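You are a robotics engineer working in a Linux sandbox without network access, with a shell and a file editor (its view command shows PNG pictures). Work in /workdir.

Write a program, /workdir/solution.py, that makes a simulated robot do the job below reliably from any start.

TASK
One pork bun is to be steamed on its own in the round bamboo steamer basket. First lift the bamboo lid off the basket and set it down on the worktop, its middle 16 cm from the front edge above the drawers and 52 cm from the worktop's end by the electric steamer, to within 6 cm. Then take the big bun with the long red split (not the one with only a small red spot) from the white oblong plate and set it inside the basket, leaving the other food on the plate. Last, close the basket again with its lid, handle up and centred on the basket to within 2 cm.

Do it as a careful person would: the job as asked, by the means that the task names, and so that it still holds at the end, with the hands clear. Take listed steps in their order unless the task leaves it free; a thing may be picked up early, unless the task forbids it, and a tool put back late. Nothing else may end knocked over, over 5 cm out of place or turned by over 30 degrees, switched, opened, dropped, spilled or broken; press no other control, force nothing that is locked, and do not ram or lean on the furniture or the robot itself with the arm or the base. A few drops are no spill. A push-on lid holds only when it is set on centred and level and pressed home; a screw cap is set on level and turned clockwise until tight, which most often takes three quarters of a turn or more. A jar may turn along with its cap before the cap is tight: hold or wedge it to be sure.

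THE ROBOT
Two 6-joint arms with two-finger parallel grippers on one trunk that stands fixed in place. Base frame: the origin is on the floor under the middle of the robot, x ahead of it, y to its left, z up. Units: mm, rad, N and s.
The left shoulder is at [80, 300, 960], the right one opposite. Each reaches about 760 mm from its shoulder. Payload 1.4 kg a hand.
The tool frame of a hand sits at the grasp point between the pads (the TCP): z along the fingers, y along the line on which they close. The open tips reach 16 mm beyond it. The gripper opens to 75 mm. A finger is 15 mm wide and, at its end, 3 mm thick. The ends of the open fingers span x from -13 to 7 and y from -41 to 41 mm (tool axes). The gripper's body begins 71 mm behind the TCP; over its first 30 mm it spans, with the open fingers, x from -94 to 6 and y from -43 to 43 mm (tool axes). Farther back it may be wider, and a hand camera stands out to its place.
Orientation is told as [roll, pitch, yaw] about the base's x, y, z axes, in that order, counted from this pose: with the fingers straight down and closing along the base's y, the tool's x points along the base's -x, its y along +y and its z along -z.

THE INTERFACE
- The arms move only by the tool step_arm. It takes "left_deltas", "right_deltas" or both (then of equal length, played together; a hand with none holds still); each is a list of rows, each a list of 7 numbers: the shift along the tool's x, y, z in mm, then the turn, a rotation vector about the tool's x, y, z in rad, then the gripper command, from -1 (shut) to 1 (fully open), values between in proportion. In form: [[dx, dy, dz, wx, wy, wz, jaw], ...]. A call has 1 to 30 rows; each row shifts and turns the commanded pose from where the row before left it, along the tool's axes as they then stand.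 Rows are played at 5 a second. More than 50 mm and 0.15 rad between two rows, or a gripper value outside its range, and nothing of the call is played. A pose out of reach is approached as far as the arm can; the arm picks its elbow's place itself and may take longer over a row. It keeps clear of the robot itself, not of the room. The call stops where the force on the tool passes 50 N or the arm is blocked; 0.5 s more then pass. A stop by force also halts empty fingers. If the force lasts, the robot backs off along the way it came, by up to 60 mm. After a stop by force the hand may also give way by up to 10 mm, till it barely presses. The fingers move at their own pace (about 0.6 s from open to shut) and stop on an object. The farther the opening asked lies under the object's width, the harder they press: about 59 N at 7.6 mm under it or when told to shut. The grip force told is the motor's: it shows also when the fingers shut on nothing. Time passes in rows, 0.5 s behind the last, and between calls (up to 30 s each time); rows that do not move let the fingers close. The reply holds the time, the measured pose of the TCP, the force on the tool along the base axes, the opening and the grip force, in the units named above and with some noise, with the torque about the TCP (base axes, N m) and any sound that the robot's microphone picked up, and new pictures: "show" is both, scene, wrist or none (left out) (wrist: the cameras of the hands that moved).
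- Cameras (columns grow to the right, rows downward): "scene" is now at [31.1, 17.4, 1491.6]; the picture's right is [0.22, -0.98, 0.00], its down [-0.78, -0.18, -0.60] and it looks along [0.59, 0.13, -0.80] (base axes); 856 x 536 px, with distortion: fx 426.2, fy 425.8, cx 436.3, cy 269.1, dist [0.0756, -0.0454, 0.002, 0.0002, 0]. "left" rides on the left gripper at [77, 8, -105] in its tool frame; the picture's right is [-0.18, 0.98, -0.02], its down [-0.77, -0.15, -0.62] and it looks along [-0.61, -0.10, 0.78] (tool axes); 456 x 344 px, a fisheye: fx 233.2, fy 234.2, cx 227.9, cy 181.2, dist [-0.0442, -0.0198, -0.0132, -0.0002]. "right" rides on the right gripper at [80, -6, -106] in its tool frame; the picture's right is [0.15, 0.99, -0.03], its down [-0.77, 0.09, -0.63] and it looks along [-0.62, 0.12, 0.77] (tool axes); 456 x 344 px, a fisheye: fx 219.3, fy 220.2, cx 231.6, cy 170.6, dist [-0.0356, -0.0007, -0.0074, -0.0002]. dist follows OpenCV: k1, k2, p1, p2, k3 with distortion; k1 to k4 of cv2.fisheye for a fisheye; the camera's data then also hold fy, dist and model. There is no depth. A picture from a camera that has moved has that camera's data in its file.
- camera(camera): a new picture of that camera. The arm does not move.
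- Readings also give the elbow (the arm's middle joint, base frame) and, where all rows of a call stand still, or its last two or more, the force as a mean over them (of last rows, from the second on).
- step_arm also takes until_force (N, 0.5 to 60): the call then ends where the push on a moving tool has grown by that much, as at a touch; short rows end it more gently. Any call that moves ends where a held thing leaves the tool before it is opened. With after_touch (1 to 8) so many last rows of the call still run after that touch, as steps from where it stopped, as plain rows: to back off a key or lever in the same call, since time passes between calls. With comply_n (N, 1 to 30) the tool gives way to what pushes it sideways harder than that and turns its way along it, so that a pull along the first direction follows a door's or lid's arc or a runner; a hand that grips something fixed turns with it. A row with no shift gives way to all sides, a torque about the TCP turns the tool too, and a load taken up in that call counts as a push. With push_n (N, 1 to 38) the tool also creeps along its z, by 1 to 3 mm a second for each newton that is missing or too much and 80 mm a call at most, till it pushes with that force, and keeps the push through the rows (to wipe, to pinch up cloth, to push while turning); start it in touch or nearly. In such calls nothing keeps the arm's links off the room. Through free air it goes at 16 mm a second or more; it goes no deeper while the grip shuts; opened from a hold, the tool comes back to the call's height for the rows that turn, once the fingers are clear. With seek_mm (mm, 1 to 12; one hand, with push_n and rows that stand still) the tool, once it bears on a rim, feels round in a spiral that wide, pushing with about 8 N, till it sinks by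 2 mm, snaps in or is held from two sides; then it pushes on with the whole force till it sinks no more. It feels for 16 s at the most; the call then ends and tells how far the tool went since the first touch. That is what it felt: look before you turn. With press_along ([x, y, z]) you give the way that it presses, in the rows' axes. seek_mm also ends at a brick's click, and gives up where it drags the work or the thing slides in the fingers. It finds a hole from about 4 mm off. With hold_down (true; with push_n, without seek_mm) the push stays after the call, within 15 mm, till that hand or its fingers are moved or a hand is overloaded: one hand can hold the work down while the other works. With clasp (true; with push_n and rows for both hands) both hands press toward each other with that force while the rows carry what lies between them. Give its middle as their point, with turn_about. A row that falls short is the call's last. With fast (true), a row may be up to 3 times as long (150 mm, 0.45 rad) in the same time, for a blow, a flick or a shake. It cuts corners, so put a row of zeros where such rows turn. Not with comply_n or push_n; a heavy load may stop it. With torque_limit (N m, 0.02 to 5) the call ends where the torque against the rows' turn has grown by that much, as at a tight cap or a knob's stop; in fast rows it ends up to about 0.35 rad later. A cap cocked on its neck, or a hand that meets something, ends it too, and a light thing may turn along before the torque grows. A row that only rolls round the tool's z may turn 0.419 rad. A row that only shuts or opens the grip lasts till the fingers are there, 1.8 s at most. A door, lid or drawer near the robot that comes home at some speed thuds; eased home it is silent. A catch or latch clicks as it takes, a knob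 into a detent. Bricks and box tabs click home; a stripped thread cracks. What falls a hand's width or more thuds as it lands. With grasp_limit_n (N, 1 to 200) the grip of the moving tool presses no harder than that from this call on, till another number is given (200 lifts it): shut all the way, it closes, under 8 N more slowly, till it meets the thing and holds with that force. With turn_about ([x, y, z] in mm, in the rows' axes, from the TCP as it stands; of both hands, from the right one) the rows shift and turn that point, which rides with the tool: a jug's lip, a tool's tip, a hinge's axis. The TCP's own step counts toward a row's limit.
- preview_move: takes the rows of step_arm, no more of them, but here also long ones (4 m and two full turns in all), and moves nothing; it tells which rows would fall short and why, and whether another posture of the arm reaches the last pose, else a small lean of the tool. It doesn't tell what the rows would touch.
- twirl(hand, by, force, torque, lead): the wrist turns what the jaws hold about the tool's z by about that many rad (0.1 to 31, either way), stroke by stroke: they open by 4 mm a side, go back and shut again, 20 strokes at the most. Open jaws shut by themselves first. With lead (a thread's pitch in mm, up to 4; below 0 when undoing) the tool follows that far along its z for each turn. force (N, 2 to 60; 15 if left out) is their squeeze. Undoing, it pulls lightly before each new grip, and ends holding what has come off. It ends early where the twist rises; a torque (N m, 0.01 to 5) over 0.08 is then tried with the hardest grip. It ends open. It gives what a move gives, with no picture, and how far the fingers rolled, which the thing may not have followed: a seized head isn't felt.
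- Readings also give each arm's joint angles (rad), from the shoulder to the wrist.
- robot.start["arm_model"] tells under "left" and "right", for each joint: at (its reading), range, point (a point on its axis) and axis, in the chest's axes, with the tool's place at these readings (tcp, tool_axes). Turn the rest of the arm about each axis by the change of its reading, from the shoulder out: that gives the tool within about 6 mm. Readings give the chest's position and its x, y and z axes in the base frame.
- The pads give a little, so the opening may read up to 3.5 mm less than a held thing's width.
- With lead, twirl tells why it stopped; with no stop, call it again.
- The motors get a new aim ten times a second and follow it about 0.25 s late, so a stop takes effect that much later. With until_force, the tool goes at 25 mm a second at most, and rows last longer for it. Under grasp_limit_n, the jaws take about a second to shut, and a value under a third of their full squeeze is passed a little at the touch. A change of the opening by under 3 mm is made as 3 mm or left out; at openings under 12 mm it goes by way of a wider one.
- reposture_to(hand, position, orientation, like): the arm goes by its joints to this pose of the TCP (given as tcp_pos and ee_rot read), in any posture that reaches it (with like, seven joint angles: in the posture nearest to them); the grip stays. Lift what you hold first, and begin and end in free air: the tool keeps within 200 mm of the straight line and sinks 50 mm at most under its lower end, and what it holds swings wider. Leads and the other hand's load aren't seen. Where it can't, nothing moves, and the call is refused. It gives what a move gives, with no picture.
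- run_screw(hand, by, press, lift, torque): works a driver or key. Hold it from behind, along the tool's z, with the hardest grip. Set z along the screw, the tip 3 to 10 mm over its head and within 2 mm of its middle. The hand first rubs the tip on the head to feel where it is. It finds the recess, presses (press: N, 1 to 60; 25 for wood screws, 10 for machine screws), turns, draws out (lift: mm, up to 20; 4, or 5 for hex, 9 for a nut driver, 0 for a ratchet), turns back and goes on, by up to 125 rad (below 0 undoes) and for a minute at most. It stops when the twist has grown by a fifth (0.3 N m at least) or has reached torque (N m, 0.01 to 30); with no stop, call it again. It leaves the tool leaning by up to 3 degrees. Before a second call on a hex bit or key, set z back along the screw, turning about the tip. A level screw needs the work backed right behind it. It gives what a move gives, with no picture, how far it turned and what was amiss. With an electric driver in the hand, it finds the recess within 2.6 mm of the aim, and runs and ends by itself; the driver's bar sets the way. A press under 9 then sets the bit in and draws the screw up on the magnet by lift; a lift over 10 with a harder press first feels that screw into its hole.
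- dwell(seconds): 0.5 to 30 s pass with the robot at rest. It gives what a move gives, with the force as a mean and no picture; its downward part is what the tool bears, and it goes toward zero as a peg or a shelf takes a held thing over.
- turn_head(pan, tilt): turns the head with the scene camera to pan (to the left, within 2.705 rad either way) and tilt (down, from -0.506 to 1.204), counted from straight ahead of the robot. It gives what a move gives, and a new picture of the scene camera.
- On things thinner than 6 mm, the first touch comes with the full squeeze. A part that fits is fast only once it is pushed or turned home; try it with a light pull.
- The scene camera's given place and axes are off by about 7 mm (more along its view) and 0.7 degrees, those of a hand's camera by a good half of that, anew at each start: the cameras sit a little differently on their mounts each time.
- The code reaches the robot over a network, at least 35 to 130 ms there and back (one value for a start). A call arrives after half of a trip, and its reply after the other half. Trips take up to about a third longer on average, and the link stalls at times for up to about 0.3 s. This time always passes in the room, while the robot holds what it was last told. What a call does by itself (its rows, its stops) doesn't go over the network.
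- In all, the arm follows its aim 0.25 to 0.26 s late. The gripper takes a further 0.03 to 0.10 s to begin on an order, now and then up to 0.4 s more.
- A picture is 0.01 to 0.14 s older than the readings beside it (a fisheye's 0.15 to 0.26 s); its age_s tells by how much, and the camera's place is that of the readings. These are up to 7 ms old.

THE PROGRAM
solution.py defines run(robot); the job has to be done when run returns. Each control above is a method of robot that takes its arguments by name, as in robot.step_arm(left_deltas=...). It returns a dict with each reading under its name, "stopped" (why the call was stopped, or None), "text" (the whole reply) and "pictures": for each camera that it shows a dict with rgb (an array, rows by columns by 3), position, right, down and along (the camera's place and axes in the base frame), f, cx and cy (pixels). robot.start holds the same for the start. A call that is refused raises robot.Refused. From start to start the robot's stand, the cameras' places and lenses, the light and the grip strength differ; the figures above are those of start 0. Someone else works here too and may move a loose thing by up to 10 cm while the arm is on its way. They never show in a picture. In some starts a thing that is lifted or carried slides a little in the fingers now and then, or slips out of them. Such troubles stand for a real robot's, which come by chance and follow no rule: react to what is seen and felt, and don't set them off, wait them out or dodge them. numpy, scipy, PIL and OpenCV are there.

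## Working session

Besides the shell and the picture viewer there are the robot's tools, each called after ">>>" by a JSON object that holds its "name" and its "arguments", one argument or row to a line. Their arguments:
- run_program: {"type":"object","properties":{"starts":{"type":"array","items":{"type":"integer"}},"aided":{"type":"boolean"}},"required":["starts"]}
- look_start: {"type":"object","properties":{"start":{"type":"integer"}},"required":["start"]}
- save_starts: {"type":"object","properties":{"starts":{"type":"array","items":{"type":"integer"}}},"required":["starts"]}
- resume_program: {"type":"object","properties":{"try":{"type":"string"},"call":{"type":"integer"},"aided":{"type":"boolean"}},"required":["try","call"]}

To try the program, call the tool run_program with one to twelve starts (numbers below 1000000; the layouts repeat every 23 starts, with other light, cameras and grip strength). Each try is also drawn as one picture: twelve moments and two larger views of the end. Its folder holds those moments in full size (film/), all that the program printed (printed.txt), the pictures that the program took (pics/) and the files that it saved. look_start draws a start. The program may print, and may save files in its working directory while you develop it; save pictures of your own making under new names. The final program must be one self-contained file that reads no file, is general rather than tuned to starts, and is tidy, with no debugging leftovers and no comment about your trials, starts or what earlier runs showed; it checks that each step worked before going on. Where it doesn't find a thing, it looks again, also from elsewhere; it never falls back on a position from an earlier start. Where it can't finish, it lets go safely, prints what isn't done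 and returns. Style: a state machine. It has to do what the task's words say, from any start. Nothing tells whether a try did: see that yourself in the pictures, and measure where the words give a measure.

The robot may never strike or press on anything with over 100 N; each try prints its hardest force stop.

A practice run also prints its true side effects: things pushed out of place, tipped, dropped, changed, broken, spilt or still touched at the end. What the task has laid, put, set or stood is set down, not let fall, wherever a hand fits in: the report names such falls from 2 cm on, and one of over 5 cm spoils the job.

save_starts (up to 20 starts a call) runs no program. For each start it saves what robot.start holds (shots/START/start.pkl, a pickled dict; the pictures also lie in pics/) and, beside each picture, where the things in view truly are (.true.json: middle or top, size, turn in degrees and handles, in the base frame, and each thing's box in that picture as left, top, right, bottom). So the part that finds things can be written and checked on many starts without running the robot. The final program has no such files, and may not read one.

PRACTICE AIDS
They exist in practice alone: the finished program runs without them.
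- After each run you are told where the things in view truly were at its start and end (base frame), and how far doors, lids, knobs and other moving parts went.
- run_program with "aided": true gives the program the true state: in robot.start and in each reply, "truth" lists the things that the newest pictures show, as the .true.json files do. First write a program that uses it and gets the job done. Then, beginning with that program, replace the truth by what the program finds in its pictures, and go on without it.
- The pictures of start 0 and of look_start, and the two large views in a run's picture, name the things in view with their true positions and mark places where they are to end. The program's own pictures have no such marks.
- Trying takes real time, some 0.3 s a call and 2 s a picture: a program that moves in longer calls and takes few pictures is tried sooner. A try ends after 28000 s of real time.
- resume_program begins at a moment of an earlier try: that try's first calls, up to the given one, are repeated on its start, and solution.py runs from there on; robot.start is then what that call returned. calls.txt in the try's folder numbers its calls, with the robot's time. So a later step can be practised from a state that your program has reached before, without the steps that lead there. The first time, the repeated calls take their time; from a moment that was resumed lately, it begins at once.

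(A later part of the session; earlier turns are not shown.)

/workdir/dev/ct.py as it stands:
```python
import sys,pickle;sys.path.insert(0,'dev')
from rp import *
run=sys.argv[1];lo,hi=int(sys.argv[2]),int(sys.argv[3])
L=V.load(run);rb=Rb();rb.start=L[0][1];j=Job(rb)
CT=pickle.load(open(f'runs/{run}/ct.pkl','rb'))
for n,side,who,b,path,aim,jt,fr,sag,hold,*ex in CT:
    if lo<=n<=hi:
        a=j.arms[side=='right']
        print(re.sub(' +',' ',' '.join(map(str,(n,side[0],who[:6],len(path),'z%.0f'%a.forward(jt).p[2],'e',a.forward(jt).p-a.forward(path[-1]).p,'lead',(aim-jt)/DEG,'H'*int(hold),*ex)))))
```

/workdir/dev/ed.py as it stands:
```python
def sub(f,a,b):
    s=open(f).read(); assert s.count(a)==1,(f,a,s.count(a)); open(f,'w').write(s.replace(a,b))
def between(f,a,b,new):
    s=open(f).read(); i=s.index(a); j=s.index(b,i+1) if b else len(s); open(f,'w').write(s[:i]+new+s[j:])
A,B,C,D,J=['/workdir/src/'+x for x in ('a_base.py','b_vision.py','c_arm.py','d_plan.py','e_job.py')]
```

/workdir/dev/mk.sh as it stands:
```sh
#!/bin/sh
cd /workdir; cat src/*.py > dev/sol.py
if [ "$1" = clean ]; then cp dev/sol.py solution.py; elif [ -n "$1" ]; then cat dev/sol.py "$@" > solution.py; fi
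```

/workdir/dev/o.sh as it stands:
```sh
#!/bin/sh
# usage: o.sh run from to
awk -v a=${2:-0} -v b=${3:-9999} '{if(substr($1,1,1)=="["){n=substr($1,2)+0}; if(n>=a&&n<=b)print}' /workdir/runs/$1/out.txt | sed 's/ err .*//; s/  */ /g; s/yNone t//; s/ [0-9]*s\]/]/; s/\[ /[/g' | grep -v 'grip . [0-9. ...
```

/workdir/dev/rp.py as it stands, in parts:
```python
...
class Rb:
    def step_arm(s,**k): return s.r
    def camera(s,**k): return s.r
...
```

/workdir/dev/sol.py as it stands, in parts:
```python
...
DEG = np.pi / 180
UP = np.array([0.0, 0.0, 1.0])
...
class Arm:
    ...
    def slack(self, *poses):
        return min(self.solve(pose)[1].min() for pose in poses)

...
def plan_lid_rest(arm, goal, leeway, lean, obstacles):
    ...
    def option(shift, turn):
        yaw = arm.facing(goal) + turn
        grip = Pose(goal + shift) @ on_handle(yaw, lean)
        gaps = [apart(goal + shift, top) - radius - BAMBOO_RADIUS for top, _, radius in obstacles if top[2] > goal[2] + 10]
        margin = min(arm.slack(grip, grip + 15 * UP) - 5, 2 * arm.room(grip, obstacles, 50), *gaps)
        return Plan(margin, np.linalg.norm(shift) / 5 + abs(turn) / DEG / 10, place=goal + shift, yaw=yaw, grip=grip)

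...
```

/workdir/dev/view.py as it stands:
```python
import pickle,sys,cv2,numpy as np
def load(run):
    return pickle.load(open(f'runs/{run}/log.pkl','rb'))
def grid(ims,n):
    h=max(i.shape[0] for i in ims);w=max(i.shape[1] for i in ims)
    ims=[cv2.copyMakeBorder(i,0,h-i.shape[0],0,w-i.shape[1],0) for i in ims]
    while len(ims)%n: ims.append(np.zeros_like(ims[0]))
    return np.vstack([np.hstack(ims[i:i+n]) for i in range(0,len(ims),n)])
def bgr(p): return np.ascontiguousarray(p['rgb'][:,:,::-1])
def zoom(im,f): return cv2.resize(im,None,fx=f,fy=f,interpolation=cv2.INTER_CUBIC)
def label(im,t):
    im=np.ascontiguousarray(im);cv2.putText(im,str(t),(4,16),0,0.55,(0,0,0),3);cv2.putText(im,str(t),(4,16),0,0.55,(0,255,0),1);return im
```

View /workdir/runs/022_start12/film.png

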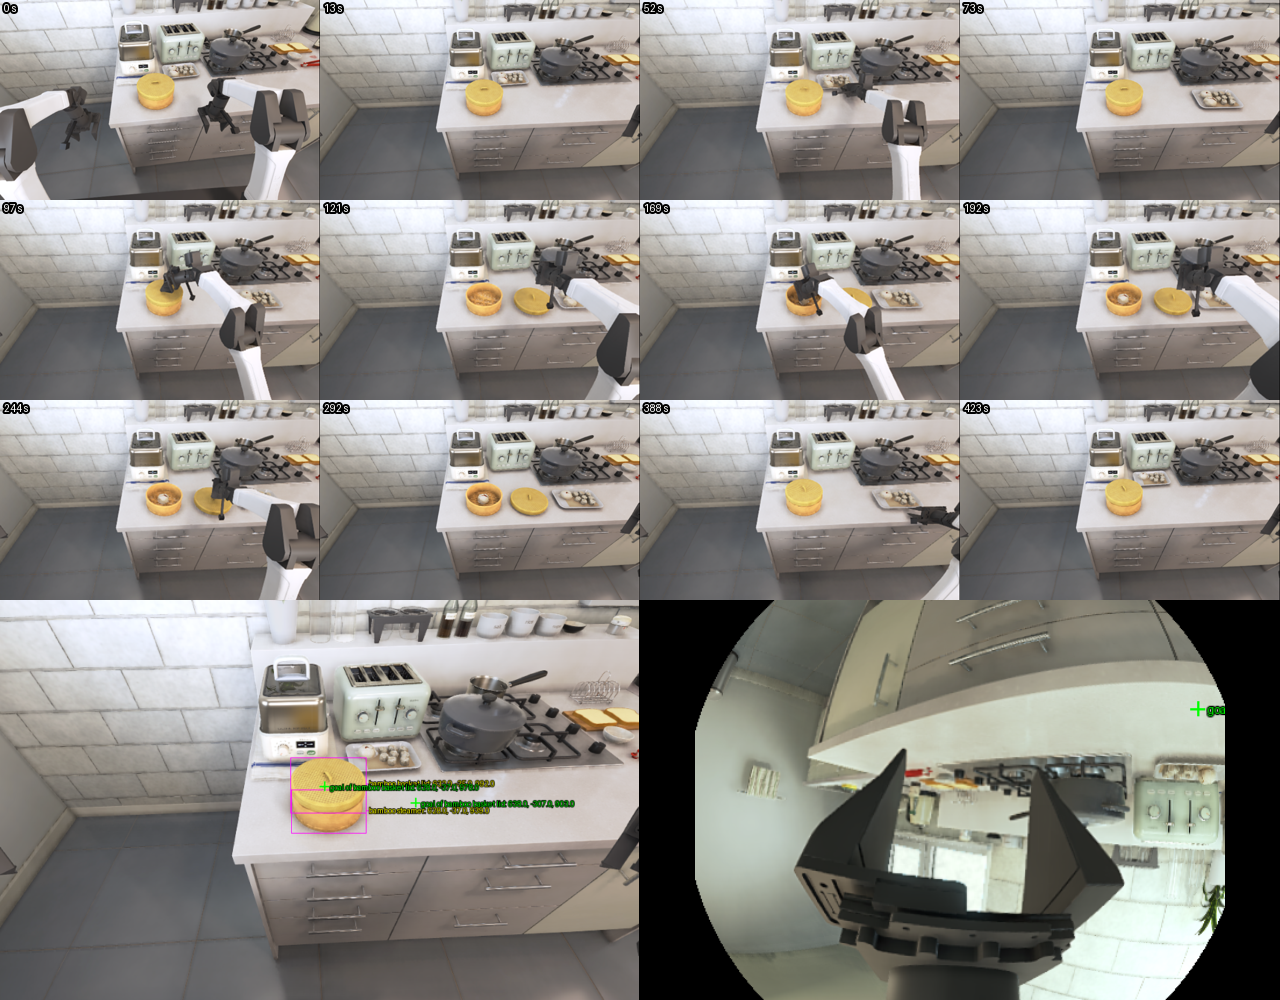

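```bash
cd /workdir && python3 dev/ct.py 022_start12 141 158; python3 dev/ct.py 022_start12 232 253;cat > tmp/c16.py <<'E'
import sys,pickle;sys.path.insert(0,'dev')
from rp import *
CT=pickle.load(open(f'runs/022_start12/ct.pkl','rb'))
for n,side,who,b,path,aim,jt,fr,sag,hold in CT:
    if n in(149,150,153,154,158,237): print(n,path[-1]/DEG,aim/DEG,jt/DEG)
E
python3 tmp/c16.py | sed 's/  */ /g'
```

```text
141 r settle 3 z981 e [-2.8 0.5 -7.2] lead [ 0. -1.2 -0.7 -0.3 -0.3 -0.1] H
142 r settle 1 z990 e [-0.8 0.2 1.1] lead [-0. -1.1 -0.5 -1.1 -0.3 -0.2] H
143 r carry 7 z1063 e [-0.1 0.9 -3.4] lead [ 0.1 0.5 -0.7 -0.3 0.2 -0.2] H
144 r carry 15 z1064 e [-0.2 -1. -2.6] lead [ 0.2 1.3 -2. 0.8 0.4 -0.2] H
146 l seat_l 23 z1032 e [-1.5 -0.4 -2.7] lead [-0. 0.9 -1.4 0.2 0.3 -0.1] 
149 r settle 2 z1055 e [ 1. -0.3 -2.4] lead [ 0.1 0.1 0.3 -0.9 0.3 0.4] H
150 r settle 1 z1058 e [1.1 1.3 0.1] lead [ 0.1 -1.9 1.6 -1.7 0.1 0.3] H
153 r settle 2 z1068 e [1.3 1.5 6.2] lead [-0. 0.8 -0.2 0.4 0.2 0.2] H
154 r settle 1 z1054 e [ 0. -0.2 -8. ] lead [-0.1 -1.2 2.6 -1.9 0.4 0.2] H
155 r settle 1 z1053 e [ 0.2 -0.4 -9. ] lead [-0. -2.2 1.8 -2.1 0.3 0. ] H
156 r settle 2 z1068 e [0.2 0.9 6.9] lead [ 0. -1.9 1.9 -1.9 -0.1 0.1] H
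157 r settle 1 z1054 e [-0.8 -0.2 -7.8] lead [-0.1 -1.1 2.7 -2.3 0. 0. ] H
158 r settle 1 z1053 e [-0.2 -0.3 -8.7] lead [-0. -1.4 0.3 -1.1 0.1 -0.2] H
232 r settle 2 z1061 e [0.8 0.7 5.6] lead [ 0.2 0.7 -0.4 -0.4 0.1 0.3] H
233 r settle 1 z1053 e [ 0.4 0.7 -1.9] lead [ 0.1 0.5 -0. 0. 0.2 0.1] H
234 r settle 1 z1051 e [-1.9 -1.2 -3.9] lead [ 0.1 -1. 0.1 -0.9 0.3 -0.1] H
235 r settle 1 z1057 e [-0.7 -0.1 2.1] lead [ 0. -1. 0.7 -1.4 0.3 0.1] H
236 r settle 1 z1058 e [-0.5 -0.1 2.6] lead [ 0. -1. 1.1 -1.7 0.2 0.1] H
237 r settle 1 z1052 e [ 1.7 -0.1 -3.2] lead [ 0.1 -0.5 0.5 -0.9 -0. 0.2] H
240 r settle 1 z1052 e [ 1.5 0.2 -2.8] lead [ 0. -1.5 0.5 -0.9 0.4 0.3] H
241 r settle 1 z1053 e [-1.1 1.2 -2. ] lead [-0. -1.4 0.2 -0.4 -0.1 0.2] H
242 r settle 1 z1054 e [ 0.2 -1.5 -1.2] lead [ 0.1 -0.9 -0.3 -0.4 -0.2 0.1] H
243 r settle 1 z1060 e [-0.3 1.2 4.5] lead [ 0.1 -0.8 0.7 -1.1 -0.1 0.1] H
244 r settle 1 z1054 e [ 0.1 -0.2 -0.9] lead [ 0.1 -1. 0.3 -0.9 -0.2 0.1] H
247 r touch_ 1 z1048 e [-0.6 -0.4 -3.5] lead [ 0.1 -1.4 0.2 -1.2 -0.2 -0.1] H
248 r touch_ 1 z1044 e [-0.3 0.4 -0.7] lead [ 0.1 -1.6 1. -1.6 -0. -0.3] H
249 r touch_ 1 z1041 e [-0.7 0.6 0.1] lead [ 0. -1.1 -0.1 -0.7 -0.2 -0.2] H
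250 r touch_ 1 z1039 e [ 1. -0.7 0.7] lead [ 0.1 -0. -0.3 -0.2 -0.1 -0.1] H
251 r touch_ 1 z1037 e [-0. 1. 1.4] lead [ 0. 0.2 -0.1 0.4 0. -0.1] H
252 r touch_ 1 z1037 e [ 1.3 -0. 2.9] lead [ 0.1 0.3 0.4 0.7 0.1 -0.1] H
253 r touch_ 1 z1037 e [1.4 0.5 3. ] lead [ 0.1 0.4 0.5 1.1 0.1 -0.1] H
149 [25.1 42.7 32.4 46. 0.1 7.6] [25.2 43.8 31. 46.6 0.4 7.6] [25.1 43.7 30.7 47.4 0.1 7.2]
150 [25.1 42.7 32.4 46. 0.1 7.6] [25.3 41.5 32.7 45. 0.1 7.9] [25.2 43.4 31.1 46.7 0. 7.7]
153 [25.2 51.9 12.2 60.4 0. 7.7] [25.3 52.3 12.1 59.9 0.1 7.8] [25.3 51.4 12.3 59.5 -0.1 7.6]
154 [25.2 51.9 12.2 60.4 0. 7.7] [25.1 52.6 12. 60.7 0.3 7.9] [25.2 53.9 9.3 62.6 -0.1 7.7]
158 [25.2 51.9 12.2 60.4 0. 7.7] [25.1 50.1 14.6 58.4 0.3 7.4] [25.2 51.5 14.3 59.5 0.2 7.6]
237 [25.2 46.3 25.2 51.4 -0.1 6. ] [25.2 46. 26.2 49.8 -0.1 6.2] [25.1 46.5 25.7 50.7 -0.1 5.9]
```

```bash
cd /workdir && python3 - <<'E'
import sys;sys.path.insert(0,'dev')
from ed import *
sub(D,"arm.slack(grip, grip + 15 * UP) - 5, 2","arm.slack(grip, grip + 15 * UP) / 2 - 2, 2")
E
dev/mk.sh dev/dbg.py; dev/mk.sh; OMP_NUM_THREADS=1 python3 dev/t_plan.py 0 2 6 11 12 15 | cut -c1-40
```

```text
0 lid l m16/15 lean58 askew9 sh0 | r tak
2 lid l m24/15 lean64 askew9 sh0 | l tak
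6 lid l m15/12 lean64 askew12 sh0 | l ta
11 lid l m14/32 lean56 askew21 sh0 | l t
12 lid r m16/21 lean64 askew-33 sh0 | r 
15 lid l m20/19 lean50 askew9 sh0 | l ta
```

>>> {"name": "run_program", "arguments": {
  "starts": [2,11,15,16,18,3],
  "aided": true
}}

```text
start 2: the program ran to its end; ended at 309 s after 198 calls; force stops 0; side effects: none; picture: runs/023_start2/film.png
truly, at the start (base frame, mm): bamboo basket lid middle [570.0, 140.0, 985.0], turned -86.0 degrees; front worktop strip top [591.0, -440.0, 896.0], turned -86.0 degrees; split pork bun middle [759.0, 12.0, 919.0]; bamboo steamer top [570.0, 140.0, 912.0], turned -86.0 degrees; bamboo steamer middle [570.0, 140.0, 932.0], turned -86.0 degrees; top middle unit pan drawer middle [701.0, -432.0, 765.0], slid to 0.0 (shut 0.0, open 475.0); top left unit drawer middle [660.0, 116.0, 766.0], slid to 0.0 (shut 0.0, open 475.0); shumai dumpling middle [769.0, -103.0, 913.0]; shumai dumpling middle [766.0, -62.0, 913.0]; steamer timer knob middle [741.0, 278.0, 969.0], turned to 0.0 degrees (shut 0.0, open 270.0); shumai dumpling middle [798.0, -109.0, 913.0]
truly, at the end (base frame, mm): bamboo basket lid middle [569.0, 138.0, 985.0], turned -18.0 degrees; front worktop strip top [591.0, -440.0, 896.0], turned -86.0 degrees; bamboo steamer middle [569.0, 140.0, 932.0], turned -84.0 degrees
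truly, parts that move: top middle unit pan drawer slides from 0 (shut) to 475 (open) mm: 0 at the start, 0 to 0 on the way, 0 at the end; top left unit drawer slides from 0 (shut) to 475 (open) mm: 0 at the start, 0 to 0 on the way, 0 at the end; steamer timer knob turns from 0 (shut) to 270 (open) degrees: 0 at the start, 0 to 0 on the way, 0 at the end; start button slides from 0 (shut) to 2 (open) mm: -0 at the start, -0 to -0 on the way, -0 at the end; keep-warm button slides from 0 (shut) to 2 (open) mm: -0 at the start, -0 to -0 on the way, -0 at the end; left browning dial turns from 0 (shut) to 240 (open) degrees: 48 at the start, 48 to 48 on the way, 48 at the end; left stop button slides from 0 (shut) to 2 (open) mm: -0 at the start, -0 to -0 on the way, -0 at the end; right stop button slides from 0 (shut) to 2 (open) mm: -0 at the start, -0 to -0 on the way, -0 at the end
{'take_plate': 2, 'take_lid': 2, 'take_bun': 1, 'recover': 1}
place_bun: the bun is not in the hand

start 11: the program ran to its end; ended at 351 s after 241 calls; force stops 0; side effects: none; picture: runs/023_start11/film.png
truly, at the start (base frame, mm): bamboo basket lid middle [558.0, 210.0, 998.0], turned -92.0 degrees; split pork bun middle [730.0, 61.0, 931.0]; bamboo steamer top [558.0, 210.0, 925.0], turned -92.0 degrees; bamboo steamer middle [558.0, 210.0, 945.0], turned -92.0 degrees; top middle unit pan drawer middle [623.0, -374.0, 778.0], slid to 0.0 (shut 0.0, open 475.0); top left unit drawer middle [644.0, 176.0, 779.0], slid to 0.0 (shut 0.0, open 475.0); second left unit drawer middle [644.0, 176.0, 637.0], slid to 0.0 (shut 0.0, open 475.0); steamer timer knob middle [743.0, 328.0, 982.0], turned to 0.0 degrees (shut 0.0, open 270.0)
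truly, at the end (base frame, mm): bamboo basket lid middle [544.0, 194.0, 998.0], turned -12.0 degrees; front worktop strip top [513.0, -369.0, 909.0], turned -92.0 degrees; bamboo steamer middle [544.0, 196.0, 945.0], turned -88.0 degrees
truly, parts that move: top middle unit pan drawer slides from 0 (shut) to 475 (open) mm: 0 at the start, 0 to 0 on the way, 0 at the end; top left unit drawer slides from 0 (shut) to 475 (open) mm: 0 at the start, 0 to 0 on the way, 0 at the end; second left unit drawer slides from 0 (shut) to 475 (open) mm: 0 at the start, 0 to 0 on the way, 0 at the end; steamer timer knob turns from 0 (shut) to 270 (open) degrees: 0 at the start, 0 to 0 on the way, 0 at the end; keep-warm button slides from 0 (shut) to 2 (open) mm: -0 at the start, -0 to -0 on the way, -0 at the end; start button slides from 0 (shut) to 2 (open) mm: -0 at the start, -0 to -0 on the way, -0 at the end; left browning dial turns from 0 (shut) to 240 (open) degrees: 48 at the start, 48 to 48 on the way, 48 at the end; right browning dial turns from 0 (shut) to 240 (open) degrees: 48 at the start, 48 to 48 on the way, 48 at the end
{'take_plate': 2, 'take_lid': 2, 'take_bun': 1}

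start 15: the program ran to its end; ended at 511 s after 303 calls; force stops 0; side effects: none; picture: runs/023_start15/film.png
truly, at the start (base frame, mm): bamboo basket lid middle [526.0, 209.0, 990.0], turned -84.0 degrees; front worktop strip top [566.0, -370.0, 901.0], turned -84.0 degrees; split pork bun middle [719.0, 86.0, 924.0]; bamboo steamer top [526.0, 209.0, 917.0], turned -84.0 degrees; bamboo steamer middle [526.0, 209.0, 936.0], turned -84.0 degrees; top left unit drawer middle [616.0, 187.0, 771.0], slid to 0.0 (shut 0.0, open 475.0); top middle unit pan drawer middle [675.0, -359.0, 770.0], slid to 0.0 (shut 0.0, open 475.0); steamer timer knob middle [692.0, 352.0, 974.0], turned to 0.0 degrees (shut 0.0, open 270.0); keep-warm button middle [705.0, 301.0, 956.0], slid to -0.0 (shut 0.0, open 2.0); start button middle [708.0, 266.0, 956.0], slid to -0.0 (shut 0.0, open 2.0); second left unit drawer middle [616.0, 187.0, 629.0], slid to 0.0 (shut 0.0, open 475.0)
truly, at the end (base frame, mm): bamboo basket lid middle [478.0, 282.0, 990.0], turned -1.0 degrees; front worktop strip top [566.0, -370.0, 901.0], turned -84.0 degrees; bamboo steamer middle [479.0, 282.0, 936.0], turned -80.0 degrees; steamer timer knob middle [692.0, 352.0, 974.0], turned to 0.0 degrees (shut 0.0, open 270.0)
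truly, parts that move: top left unit drawer slides from 0 (shut) to 475 (open) mm: 0 at the start, 0 to 0 on the way, 0 at the end; top middle unit pan drawer slides from 0 (shut) to 475 (open) mm: 0 at the start, 0 to 0 on the way, 0 at the end; steamer timer knob turns from 0 (shut) to 270 (open) degrees: 0 at the start, 0 to 0 on the way, 0 at the end; keep-warm button slides from 0 (shut) to 2 (open) mm: -0 at the start, -0 to -0 on the way, -0 at the end; start button slides from 0 (shut) to 2 (open) mm: -0 at the start, -0 to -0 on the way, -0 at the end; second left unit drawer slides from 0 (shut) to 475 (open) mm: 0 at the start, 0 to 0 on the way, 0 at the end; left browning dial turns from 0 (shut) to 240 (open) degrees: 48 at the start, 48 to 48 on the way, 48 at the end; left stop button slides from 0 (shut) to 2 (open) mm: -0 at the start, -0 to -0 on the way, -0 at the end
{'take_plate': 2, 'take_lid': 2, 'take_bun': 4, 'recover': 4}
place_bun: the basket is not seen where it was
place_bun: the right hand does not get to its place
place_bun: the right hand does not get to its place
place_bun: the right hand does not get to its place

start 16: the program ran to its end; ended at 481 s after 292 calls; force stops 0; side effects: none; picture: runs/023_start16/film.png
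truly, at the start (base frame, mm): bamboo basket lid middle [452.0, 126.0, 995.0], turned -91.0 degrees; front worktop strip top [423.0, -453.0, 906.0], turned -91.0 degrees; split pork bun middle [629.0, -18.0, 929.0]; bamboo steamer middle [452.0, 126.0, 942.0], turned -91.0 degrees; steamer timer knob middle [633.0, 249.0, 979.0], turned to 0.0 degrees (shut 0.0, open 270.0); keep-warm button middle [640.0, 196.0, 961.0], slid to -0.0 (shut 0.0, open 2.0); start button middle [639.0, 161.0, 961.0], slid to -0.0 (shut 0.0, open 2.0); top middle unit pan drawer middle [532.0, -455.0, 775.0], slid to 0.0 (shut 0.0, open 475.0); top left unit drawer middle [539.0, 95.0, 776.0], slid to 0.0 (shut 0.0, open 475.0)
truly, at the end (base frame, mm): bamboo basket lid middle [454.0, 127.0, 995.0], turned -24.0 degrees; front worktop strip top [423.0, -453.0, 906.0], turned -91.0 degrees; bamboo steamer middle [451.0, 127.0, 942.0], turned -89.0 degrees; top middle unit pan drawer middle [532.0, -455.0, 775.0], slid to 0.0 (shut 0.0, open 475.0); dutch oven lid middle [706.0, -389.0, 1064.0], turned -53.0 degrees
truly, parts that move: steamer timer knob turns from 0 (shut) to 270 (open) degrees: 0 at the start, 0 to 0 on the way, 0 at the end; keep-warm button slides from 0 (shut) to 2 (open) mm: -0 at the start, -0 to -0 on the way, -0 at the end; start button slides from 0 (shut) to 2 (open) mm: -0 at the start, -0 to -0 on the way, -0 at the end; top middle unit pan drawer slides from 0 (shut) to 475 (open) mm: 0 at the start, 0 to 0 on the way, 0 at the end; top left unit drawer slides from 0 (shut) to 475 (open) mm: 0 at the start, 0 to 0 on the way, 0 at the end; left browning dial turns from 0 (shut) to 240 (open) degrees: 48 at the start, 48 to 48 on the way, 48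 at the end; left reheat button slides from 0 (shut) to 2 (open) mm: -0 at the start, -0 to -0 on the way, -0 at the end; left stop button slides from 0 (shut) to 2 (open) mm: -0 at the start, -0 to -0 on the way, -0 at the end
{'take_lid': 6, 'recover': 4, 'take_plate': 2, 'take_bun': 1}
take_lid: the left hand does not get to its place
take_lid: the lid is not seen where it was
take_lid: the lid is not seen where it was
take_lid: the lid is not seen where it was

start 18: the program ran to its end; ended at 358 s after 227 calls; force stops 0; side effects: none; picture: runs/023_start18/film.png
truly, at the start (base frame, mm): bamboo basket lid middle [530.0, 209.0, 988.0], turned -84.0 degrees; front worktop strip top [567.0, -371.0, 899.0], turned -84.0 degrees; split pork bun middle [723.0, 85.0, 922.0]; bamboo steamer top [530.0, 209.0, 915.0], turned -84.0 degrees; bamboo steamer middle [530.0, 209.0, 934.0], turned -84.0 degrees; top left unit drawer middle [621.0, 187.0, 769.0], slid to 0.0 (shut 0.0, open 475.0); top middle unit pan drawer middle [676.0, -361.0, 768.0], slid to 0.0 (shut 0.0, open 475.0); steamer timer knob middle [697.0, 351.0, 972.0], turned to 0.0 degrees (shut 0.0, open 270.0); keep-warm button middle [710.0, 299.0, 954.0], slid to -0.0 (shut 0.0, open 2.0); start button middle [713.0, 264.0, 954.0], slid to -0.0 (shut 0.0, open 2.0); second left unit drawer middle [621.0, 187.0, 627.0], slid to 0.0 (shut 0.0, open 475.0)
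truly, at the end (base frame, mm): bamboo basket lid middle [523.0, 201.0, 988.0], turned -11.0 degrees; front worktop strip top [567.0, -371.0, 899.0], turned -84.0 degrees; bamboo steamer middle [522.0, 201.0, 934.0], turned -83.0 degrees
truly, parts that move: top left unit drawer slides from 0 (shut) to 475 (open) mm: 0 at the start, 0 to 0 on the way, 0 at the end; top middle unit pan drawer slides from 0 (shut) to 475 (open) mm: 0 at the start, 0 to 0 on the way, 0 at the end; steamer timer knob turns from 0 (shut) to 270 (open) degrees: 0 at the start, 0 to 0 on the way, 0 at the end; keep-warm button slides from 0 (shut) to 2 (open) mm: -0 at the start, -0 to -0 on the way, -0 at the end; start button slides from 0 (shut) to 2 (open) mm: -0 at the start, -0 to -0 on the way, -0 at the end; second left unit drawer slides from 0 (shut) to 475 (open) mm: 0 at the start, 0 to 0 on the way, 0 at the end; left browning dial turns from 0 (shut) to 240 (open) degrees: 48 at the start, 48 to 48 on the way, 48 at the end; left stop button slides from 0 (shut) to 2 (open) mm: -0 at the start, -0 to -0 on the way, -0 at the end
{'take_plate': 2, 'take_lid': 2, 'take_bun': 2, 'recover': 1}
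take_bun: the bun is not in the hand

start 3: the program ran to its end; ended at 86 s after 50 calls; force stops 0; side effects: dumpling plate was pushed out of place; picture: runs/023_start3/film.png
truly, at the start (base frame, mm): bamboo basket lid middle [480.0, 105.0, 990.0], turned -89.0 degrees; front worktop strip top [463.0, -475.0, 902.0], turned -89.0 degrees; split pork bun middle [660.0, -36.0, 925.0]; bamboo steamer middle [480.0, 105.0, 937.0], turned -89.0 degrees; steamer timer knob middle [659.0, 231.0, 975.0], turned to 0.0 degrees (shut 0.0, open 270.0); keep-warm button middle [667.0, 179.0, 957.0], slid to -0.0 (shut 0.0, open 2.0); start button middle [667.0, 144.0, 957.0], slid to -0.0 (shut 0.0, open 2.0); top middle unit pan drawer middle [573.0, -475.0, 771.0], slid to 0.0 (shut 0.0, open 475.0); top left unit drawer middle [568.0, 75.0, 772.0], slid to 0.0 (shut 0.0, open 475.0)
truly, at the end (base frame, mm): bamboo basket lid middle [480.0, 105.0, 990.0], turned -89.0 degrees; front worktop strip top [463.0, -475.0, 902.0], turned -89.0 degrees; split pork bun middle [449.0, -376.0, 925.0]; bamboo steamer middle [480.0, 105.0, 937.0], turned -89.0 degrees; shumai dumpling middle [444.0, -490.0, 919.0]; shumai dumpling middle [446.0, -449.0, 919.0]; shumai dumpling middle [471.0, -500.0, 918.0]; shumai dumpling middle [476.0, -464.0, 920.0]; shumai dumpling middle [471.0, -430.0, 919.0]; baking paper middle [476.0, -448.0, 908.0], its own corners [[425.0, -369.0, 911.0], [421.0, -523.0, 915.0], [527.0, -527.0, 911.0], [530.0, -371.0, 908.0]], 100% lying open; shumai dumpling middle [504.0, -501.0, 919.0]; oblong dumpling plate middle [479.0, -425.0, 913.0], turned -91.0 degrees; shumai dumpling middle [515.0, -470.0, 918.0]; shumai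 dumpling middle [509.0, -436.0, 917.0]; round pork bun middle [507.0, -380.0, 923.0]; top middle unit pan drawer middle [573.0, -475.0, 771.0], slid to 0.0 (shut 0.0, open 475.0)
truly, parts that move: steamer timer knob turns from 0 (shut) to 270 (open) degrees: 0 at the start, 0 to 0 on the way, 0 at the end; keep-warm button slides from 0 (shut) to 2 (open) mm: -0 at the start, -0 to -0 on the way, -0 at the end; start button slides from 0 (shut) to 2 (open) mm: -0 at the start, -0 to -0 on the way, -0 at the end; top middle unit pan drawer slides from 0 (shut) to 475 (open) mm: 0 at the start, 0 to 0 on the way, 0 at the end; top left unit drawer slides from 0 (shut) to 475 (open) mm: 0 at the start, 0 to 0 on the way, 0 at the end; left browning dial turns from 0 (shut) to 240 (open) degrees: 48 at the start, 48 to 48 on the way, 48 at the end; left stop button slides from 0 (shut) to 2 (open) mm: -0 at the start, -0 to -0 on the way, -0 at the end; right stop button slides from 0 (shut) to 2 (open) mm: -0 at the start, -0 to -0 on the way, -0 at the end
{'take_plate': 1}
look: the plate is not in sight
look: the plate is not in sight
look: the plate is not in sight
look: the plate is not in sight
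look: the plate is not in sight
```

```bash
cd /workdir && for s in 2 11 18; do echo == $s; dev/o.sh 023_start$s | awk '/TAKE_BUN/{p=1} /TAKE_LID/{p=0} p' | grep -v 'sight . PLATE True' | cut -c1-140; done
```

```text
== 2
[79] TAKE_BUN
[79] plan_bun_move right m 13 take m37 y1 l48 leave m5 y41 l52
[82] sight r BASKET True 1.00 0.87 chi 0.6 d [-0.6 1. -2.3]
[89] grip r 72 72.1 0.1
[95] grip r 49 47.6 1.6
[96] PLACE_BUN
place_bun: the bun is not in the hand
[98] RECOVER
[99] grip r 62.6 62.6 0.1
[104] basket [165.2 -248.2 0. ] lid [150.9 -521.4 0. ] [-0. 0.] strap -38 plate [161.4 -778.7] -0.7 bun True
[104] truth D [158.8 -519. 12.7] y-41.0 t0 B [151.9 -259.9 18.7]  K [172. -245.2 22.7] y-84.0 t0 P [171.2 -772.5 -2.3] y-87.0 t0
== 11
[86] TAKE_BUN
[86] plan_bun_move right m 12 take m21 y-3 l51 leave m4 y45 l56
[89] sight r BASKET True 1.00 0.88 chi 0.9 d [-2.4 -1. -3. ]
[103] grip r 49 47.9 1.3
[104] PLACE_BUN
[109] sight r BASKET True 0.72 0.68 chi 2.8 d [1.2 -0.5 -6.9]
[116] settle r [2.3 1.6 5.6] slack 4
[117] spy 47.6 0.0 ('B', [535.0, 186.0, 952.0]) ('K', [554.0, 207.0, 945.0])
[118] grip r 62.0 61.6 0.1
[123] basket [151.8 -260. 0. ] lid [161.8 -522.9 0. ] [-0. 0.] strap -34 plate [156.3 -777.2] -0.1 bun True
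[123] truth D [151.1 -518. 28.9] y-38.0 t0 B [128.5 -270.7 34.9]  K [143.9 -255.1 38.9] y-88.0 t0 P [146.9 -771.3 13.9] y-93.0 t0
== 18
[85] TAKE_BUN
[85] plan_bun_move right m 11 take m32 y3 l48 leave m3 y47 l52
[88] sight r BASKET True 1.00 0.85 chi 0.2 d [1.3 -1.2 -2.4]
[98] grip r 49 47.7 1.2
take_bun: the bun is not in the hand
[99] RECOVER
[100] grip r 62.7 62.9 0.1
[105] basket [163.7 -249.4 0. ] lid [154.1 -519.7 -0. ] [-0. 0.] strap -32 plate [155. -774.8] -0.3 bun [126.4 -730. 6. ]
[105] truth D [147.5 -522. 28.9] y-36.0 t0 B [122.9 -734.7 26.9]  K [153.3 -249.5 38.9] y-83.0 t0 P [155. -780.6 14.9] y-84.0 t0
[105] TAKE_BUN
[105] plan_bun_move right m 11 take m32 y3 l48 leave m3 y47 l52
[108] sight r BASKET True 1.00 0.83 chi 2.3 d [2.5 -2.4 -3.4]
[115] grip r 72 71.8 0.2
[120] grip r 49 47.4 1.2
[121] PLACE_BUN
[126] sight r BASKET True 0.78 0.72 chi 5.5 d [4.2 -5.6 -6.4]
[133] settle r [1.1 2. 6.9] slack 11
[134] spy 47.4 1.2 ('B', [510.0, 187.0, 941.0]) ('K', [528.0, 207.0, 934.0])
[140] basket [154.7 -256.2 0. ] lid [154.1 -519.8 -0. ] [-0. 0.] strap -32 plate [154.9 -774.9] -0.2 bun True
[140] truth D [147.5 -522. 28.9] y-36.0 t0 B [131.2 -272.6 35.9]  K [144.6 -256.7 38.9] y-83.0 t0 P [155. -780.6 14.9] y-84.0 t0
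```

```bash
cd /workdir && dev/o.sh 023_start16 0 140 | grep -v PLATE | grep -v truth | cut -c1-120 | head -48; python3 dev/ct.py 023_start16 24 34
```

```text
[6] basket [165.9 -247.5 0. ] lid [168.1 -247.5 63.5] [-0. 0.] strap 88 plate [378.4 -437.9] 2.3 bun [348.8 -392.1 6. ]
[6] plan_bun_move right m 11 take m11 y-5 l51 leave m14 y46 l36
[6] TAKE_LID
[6] plan_lid_move left m 23 take m25 y268 l50 leave m23 y-50 l50
[9] mount l [0. 0. 0.] ['0.63', '0.40']
[9] sight l CLOSED_BASKET True 0.95 0.87 chi 3.0 d [10.2 -15.4 -3.8]
[10] grip l 50 50.2 0.1
[13] sight l CLOSED_BASKET True 0.71 0.93 chi 7.1 d [-6.1 -12.1 -5.3]
[16] sight l CLOSED_BASKET True 0.84 0.73 chi 2.3 d [-1.9 2.8 0.9]
[23] touch l None [0.4 -2.3 -1.2]
[25] grip l 0 7.3 44.9
take_lid: the left hand does not get to its place
[26] RECOVER
[33] basket [164. -248.6 -0. ] lid [162.5 -249.5 63.5] [-0. 0.] strap -90 plate [378.4 -438. ] 2.4 bun [349.7 -392.1 6. 
[33] plan_bun_move right m 11 take m11 y-5 l51 leave m14 y46 l36
[33] TAKE_LID
[33] plan_lid_move left m 21 take m24 y-87 l50 leave m21 y-50 l50
[36] mount l [-5.9 1. 7.8] ['0.62', '0.61']
[36] sight l CLOSED_BASKET True 0.87 0.82 chi 5.6 d [-2. 7.2 1.5]
[37] grip l 50 51.2 0.1
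[40] sight l CLOSED_BASKET False 0.56 0.78 chi 2.5 d [-1.5 1.4 0.3]
take_lid: the lid is not seen where it was
[40] RECOVER
[41] grip l 66.2 66.3 0.1
[45] basket [164. -248.6 -0. ] lid [162.7 -249.5 63.5] [-0. 0.] strap -90 plate [378.3 -437.9] 2.4 bun [349.5 -392.2 6. 
[45] plan_bun_move right m 11 take m11 y-5 l51 leave m14 y46 l36
[45] TAKE_LID
[45] plan_lid_move left m 19 take m24 y-87 l50 leave m19 y-50 l50
[48] sight l CLOSED_BASKET True 0.82 0.81 chi 0.1 d [-1.2 0.3 0.5]
[52] sight l CLOSED_BASKET False 0.58 0.77 chi 3.1 d [-3.2 -2.8 0.8]
take_lid: the lid is not seen where it was
[52] RECOVER
[57] basket [164. -248.4 -0. ] lid [162.8 -249.5 63.5] [-0. 0.] strap -88 plate [378.3 -438. ] 2.3 bun [348.6 -393.1 6. 
[57] plan_bun_move right m 12 take m12 y-5 l51 leave m14 y46 l36
[57] TAKE_LID
[57] plan_lid_move left m 19 take m20 y-88 l50 leave m19 y-50 l50
[60] sight l CLOSED_BASKET True 0.86 0.82 chi 0.1 d [0.4 -0. 1. ]
[61] grip l 50 51.8 0.1
[64] sight l CLOSED_BASKET False 0.53 0.79 chi 1.2 d [-1.3 0.5 1.2]
take_lid: the lid is not seen where it was
[64] RECOVER
[69] basket [164. -248.5 -0. ] lid [162.6 -249.5 63.5] [-0. 0.] strap -90 plate [378.3 -437.9] 2.4 bun [349.5 -391.2 6. 
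[69] plan_bun_move right m 10 take m10 y1 l51 leave m14 y46 l36
[69] plan_plate_slide right m 23
[72] mount r [0. 0. 0.] ['0.69', '0.50']
[72] sight r CLOSED_BASKET True 0.86 0.71 chi 3.4 d [-0.8 -20.7 -18.8]
[73] grip r 26 25.7 0.1
[87] touch r None [0.2 -0.3 -0.8]
24 l take_l 1 z1021 e [-0.6 1. -1. ] lead [-0.1 0.4 -0. 0. 1. -0.4] 
26 l settle 4 z1051 e [ 1.8 0.9 -2.5] lead [ 0.3 -0.6 -0.2 0.7 -0.8 0.5] H
27 l recove 3 z1026 e [-3.1 -2.2 4.5] lead [-0.1 1.2 -0.6 -0.5 -0.1 0.4] H
29 l recove 4 z1048 e [12.6 -2. 3.2] lead [ 0.3 1.6 -1.5 0.6 -0.4 0.6] 
30 l rise_t 2 z1068 e [1. 0.6 3.2] lead [ 0.3 0.4 -0.4 1. -0.7 0.5] 
31 l park 23 z1088 e [-1.2 -0.2 1.9] lead [ 0. -0.3 0.5 -0.6 0.4 -0.5] 
34 l sight_ 21 z1063 e [ 0. -0.6 1.1] lead [-0.2 -0.4 0.3 0.5 0.4 -0.2] 
```

```bash
cd /workdir && cat > solution.py <<'E'
def run(robot):
    def spy():
        r = robot.camera(camera='scene')
        return [t['centre'] for t in r.get('truth', []) if t['name'] == 'split pork bun']
    s = robot.start
    print(s['right_tcp_pos'], s['right_grip_width'], s['right_gripper_force'], spy())
    for o in 45, 41, 37:
        s = robot.step_arm(right_deltas=[[0]*6+[2*o/75-1]]*3)
        print(o, s['right_grip_width'], s['right_gripper_force'], end=' ')
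        s = robot.dwell(seconds=4)
        print(s['right_grip_width'], s['right_gripper_force'], spy())
        robot.camera(camera='right')
E
```

```text
(no output)
```

>>> {"name": "resume_program", "arguments": {
  "try": "023_start2",
  "call": 98,
  "aided": true
}}

```text
start 2: the program ran to its end; ended at 178 s after 13 calls; force stops 0; side effects: dumpling plate was pushed out of place; pork bun is still touched; picture: runs/024_start2/film.png
truly, at the start (base frame, mm): bamboo basket lid middle [570.0, 140.0, 985.0], turned -86.0 degrees; front worktop strip top [591.0, -440.0, 896.0], turned -86.0 degrees; split pork bun middle [759.0, 12.0, 919.0]; bamboo steamer top [570.0, 140.0, 912.0], turned -86.0 degrees; bamboo steamer middle [570.0, 140.0, 932.0], turned -86.0 degrees; top middle unit pan drawer middle [701.0, -432.0, 765.0], slid to 0.0 (shut 0.0, open 475.0); top left unit drawer middle [660.0, 116.0, 766.0], slid to 0.0 (shut 0.0, open 475.0); shumai dumpling middle [769.0, -103.0, 913.0]; shumai dumpling middle [766.0, -62.0, 913.0]; steamer timer knob middle [741.0, 278.0, 969.0], turned to 0.0 degrees (shut 0.0, open 270.0); shumai dumpling middle [798.0, -109.0, 913.0]
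truly, at the end (base frame, mm): bamboo basket lid middle [575.0, -134.0, 922.0], turned -41.0 degrees; front worktop strip top [591.0, -440.0, 896.0], turned -86.0 degrees; split pork bun middle [544.0, 116.0, 997.0]; bamboo steamer top [569.0, 140.0, 912.0], turned -84.0 degrees; bamboo steamer middle [569.0, 140.0, 932.0], turned -84.0 degrees; start button middle [755.0, 191.0, 951.0], slid to -0.0 (shut 0.0, open 2.0); keep-warm button middle [752.0, 226.0, 951.0], slid to -0.0 (shut 0.0, open 2.0); steamer timer knob middle [741.0, 278.0, 969.0], turned to 0.0 degrees (shut 0.0, open 270.0); top left unit drawer middle [660.0, 116.0, 766.0], slid to 0.0 (shut 0.0, open 475.0); left browning dial middle [884.0, 21.0, 1004.0], turned to 48.0 degrees (shut 0.0, open 240.0); left reheat button middle [888.0, 32.0, 948.0], slid to -0.0 (shut 0.0, open 2.0); left frozen button middle [892.0, 0.0, 948.0], slid to -0.0 (shut 0.0, open 2.0); steaming tray middle [902.0, 252.0, 1023.0], turned -86.0 degrees; left stop button middle [896.0, -32.0, 948.0], slid to -0.0 (shut 0.0, open 2.0); food steamer middle [901.0, 252.0, 959.0], turned -86.0 degrees; second left unit drawer middle [660.0, 116.0, 625.0], slid to 0.0 (shut 0.0, open 475.0)
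truly, parts that move: top middle unit pan drawer slides from 0 (shut) to 475 (open) mm: 0 at the start, 0 to 0 on the way, 0 at the end; top left unit drawer slides from 0 (shut) to 475 (open) mm: 0 at the start, 0 to 0 on the way, 0 at the end; steamer timer knob turns from 0 (shut) to 270 (open) degrees: 0 at the start, 0 to 0 on the way, 0 at the end; start button slides from 0 (shut) to 2 (open) mm: -0 at the start, -0 to -0 on the way, -0 at the end; keep-warm button slides from 0 (shut) to 2 (open) mm: -0 at the start, -0 to -0 on the way, -0 at the end; left browning dial turns from 0 (shut) to 240 (open) degrees: 48 at the start, 48 to 48 on the way, 48 at the end; left reheat button slides from 0 (shut) to 2 (open) mm: -0 at the start, -0 to -0 on the way, -0 at the end; left frozen button slides from 0 (shut) to 2 (open) mm: -0 at the start, -0 to -0 on the way, -0 at the end
[539.6, 120.7, 1017.8] 47.6 1.0 [[545.0, 116.0, 998.0]]
45 43.9 1.1 43.9 1.7 [[545.0, 116.0, 998.0]]
41 40.1 1.5 40.1 1.2 [[544.0, 116.0, 997.0]]
37 36.4 2.5 36.4 1.7 [[544.0, 116.0, 997.0]]
```

>>> {"name": "resume_program", "arguments": {
  "try": "023_start18",
  "call": 99,
  "aided": true
}}

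```text
start 18: the program ran to its end; ended at 175 s after 13 calls; force stops 0; side effects: dumpling plate was pushed out of place; pork bun is still touched; picture: runs/025_start18/film.png
truly, at the start (base frame, mm): bamboo basket lid middle [530.0, 209.0, 988.0], turned -84.0 degrees; front worktop strip top [567.0, -371.0, 899.0], turned -84.0 degrees; split pork bun middle [723.0, 85.0, 922.0]; bamboo steamer top [530.0, 209.0, 915.0], turned -84.0 degrees; bamboo steamer middle [530.0, 209.0, 934.0], turned -84.0 degrees; top left unit drawer middle [621.0, 187.0, 769.0], slid to 0.0 (shut 0.0, open 475.0); top middle unit pan drawer middle [676.0, -361.0, 768.0], slid to 0.0 (shut 0.0, open 475.0); steamer timer knob middle [697.0, 351.0, 972.0], turned to 0.0 degrees (shut 0.0, open 270.0); keep-warm button middle [710.0, 299.0, 954.0], slid to -0.0 (shut 0.0, open 2.0); start button middle [713.0, 264.0, 954.0], slid to -0.0 (shut 0.0, open 2.0); second left unit drawer middle [621.0, 187.0, 627.0], slid to 0.0 (shut 0.0, open 475.0)
truly, at the end (base frame, mm): bamboo basket lid middle [548.0, -63.0, 924.0], turned -36.0 degrees; front worktop strip top [567.0, -371.0, 899.0], turned -84.0 degrees; split pork bun middle [541.0, -278.0, 974.0]; bamboo steamer top [530.0, 209.0, 915.0], turned -83.0 degrees; bamboo steamer middle [530.0, 209.0, 934.0], turned -83.0 degrees; shumai dumpling middle [571.0, -326.0, 916.0]; round pork bun middle [601.0, -273.0, 920.0]; oblong dumpling plate middle [578.0, -320.0, 910.0], turned -84.0 degrees; shumai dumpling middle [548.0, -348.0, 916.0]; baking paper middle [578.0, -343.0, 906.0], its own corners [[518.0, -270.0, 907.0], [532.0, -425.0, 912.0], [638.0, -416.0, 908.0], [623.0, -261.0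, 905.0]], 100% lying open; shumai dumpling middle [610.0, -328.0, 915.0]; shumai dumpling middle [580.0, -359.0, 917.0]; shumai dumpling middle [551.0, -389.0, 916.0]; shumai dumpling middle [620.0, -361.0, 916.0]; shumai dumpling middle [580.0, -396.0, 916.0]; shumai dumpling middle [612.0, -393.0, 916.0]
truly, parts that move: top left unit drawer slides from 0 (shut) to 475 (open) mm: 0 at the start, 0 to 0 on the way, 0 at the end; top middle unit pan drawer slides from 0 (shut) to 475 (open) mm: 0 at the start, 0 to 0 on the way, 0 at the end; steamer timer knob turns from 0 (shut) to 270 (open) degrees: 0 at the start, 0 to 0 on the way, 0 at the end; keep-warm button slides from 0 (shut) to 2 (open) mm: -0 at the start, -0 to -0 on the way, -0 at the end; start button slides from 0 (shut) to 2 (open) mm: -0 at the start, -0 to -0 on the way, -0 at the end; second left unit drawer slides from 0 (shut) to 475 (open) mm: 0 at the start, 0 to 0 on the way, 0 at the end; left browning dial turns from 0 (shut) to 240 (open) degrees: 48 at the start, 48 to 48 on the way, 48 at the end; left reheat button slides from 0 (shut) to 2 (open) mm: -0 at the start, -0 to -0 on the way, -0 at the end
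[539.4, -279.5, 974.7] 47.7 0.7 [[541.0, -278.0, 971.0]]
45 44.0 0.5 44.0 1.1 [[541.0, -278.0, 972.0]]
41 40.3 1.3 40.3 1.8 [[541.0, -278.0, 974.0]]
37 36.6 1.5 36.6 1.3 [[541.0, -278.0, 974.0]]
```

```bash
cd /workdir && ls runs/023_start3/pics | grep scene.png | tr '\n' ' '; python3 - <<'E'
import cv2,numpy as np,glob
a=[cv2.imread(f'runs/023_start16/h0{n}.png') for n in('13','40')]
fs=sorted(glob.glob('runs/023_start3/pics/*scene.png'))
b=cv2.imread(fs[3]);print(fs[3])
b=cv2.resize(b[230:458,500:804],(912,684),interpolation=cv2.INTER_CUBIC)[80:600]
cv2.imwrite('tmp/a.png',np.vstack([np.hstack(a),b]))
E
```

```text
000_scene.png 006_scene.png 007_scene.png 053_scene.png 054_scene.png 055_scene.png 056_scene.png 057_scene.png 058_scene.png 059_scene.png 060_scene.png 061_scene.png runs/023_start3/pics/053_scene.png
```

View /workdir/tmp/a.png

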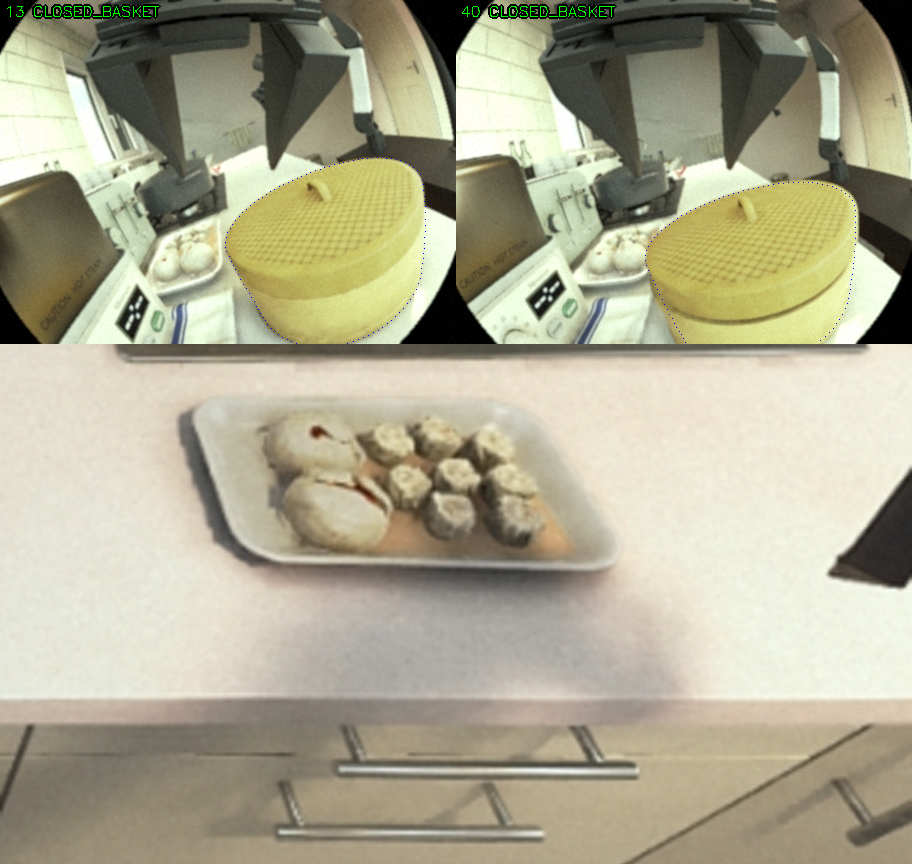

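```bash
cd /workdir && cat dev/t_plate.py; cat dev/shots.py; cat dev/view.py | head -20
```

```text
import sys,glob;sys.path.insert(0,'dev')
from rp import *
from shots import *
def one(tag,v,c,y,b,hide=()):
    w=level(c,y)@Pose([-165,250,0])
    try:
        v=v.without(*hide);p=find_plate(v,w);f=sorted(FITS[-10:],key=lambda f:-f.score);o=[g for g in f if apart(g.pose.p,f[0].pose.p)>25][:1]
        bn=find_split_bun(v,p@grid(*[np.arange(-h,h) for h in PLATE_HALF-12])+PLATE_FLOOR*UP)
        return np.r_[f[0].match*100,f[0].score,o[0].score if o else 0,np.linalg.norm(p.R,axis=0)[:2]*PLATE_HALF,(bn-b)[:2] if bn is not None else (99,99)]
    except Setback as e: print(tag,e,max(f.match for f in FITS[-10:]))
R=[]
if sys.argv[1]=='shots':
  for s,d,c,y,b in shots():
    v=View(d['pictures']['scene']);k=find_closed_basket(v,960);r=one(s,v,k.p,y,b+k.p-c,[k@CLOSED_BASKET.points])
    if r is not None:
        R.append(r)
        if r[0]<88 or abs(r[-2:]).max()>9 or r[1]-r[2]<15:print(s,r)
  R=np.array(R);print(np.median(R,0),R.std(0))
else:
  for run in sys.argv[1:]:
    k=None
    for n,r in V.load(run)[1:]:
        T=truths(r)
        if 'scene' in r['pictures'] and 'B' in T and 7<n<60:
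            v=View(r['pictures']['scene']);k=find_closed_basket(v,960);c=np.array(T['K']['centre'])-[0,0,35.5]
            print(run,n,one(run,v,k.p,(T['K']['yaw']+90)*DEG,T['B']['centre']+k.p-c,[k@CLOSED_BASKET.points]))
import json,pickle,os,numpy as np
def shots(ids=None):
    for s in ids or sorted(map(int,os.listdir('shots'))):
        T={}
        for c in ('left','right','scene'):
            for th in json.load(open(f'shots/{s}/pics/000_{c}.true.json'))['things']:
                if 'centre' in th: T[th['name']]=th
        d=pickle.load(open(f'shots/{s}/start.pkl','rb'))
        l=T['bamboo basket lid'];c=np.array(l['centre'])-[0,0,89];y=np.radians(l['yaw']+90)
        yield s,d,c,y,np.array(T['split pork bun']['centre'])
import pickle,sys,cv2,numpy as np
def load(run):
    return pickle.load(open(f'runs/{run}/log.pkl','rb'))
def grid(ims,n):
    h=max(i.shape[0] for i in ims);w=max(i.shape[1] for i in ims)
    ims=[cv2.copyMakeBorder(i,0,h-i.shape[0],0,w-i.shape[1],0) for i in ims]
    while len(ims)%n: ims.append(np.zeros_like(ims[0]))
    return np.vstack([np.hstack(ims[i:i+n]) for i in range(0,len(ims),n)])
def bgr(p): return np.ascontiguousarray(p['rgb'][:,:,::-1])
def zoom(im,f): return cv2.resize(im,None,fx=f,fy=f,interpolation=cv2.INTER_CUBIC)
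def label(im,t):
    im=np.ascontiguousarray(im);cv2.putText(im,str(t),(4,16),0,0.55,(0,0,0),3);cv2.putText(im,str(t),(4,16),0,0.55,(0,255,0),1);return im
```

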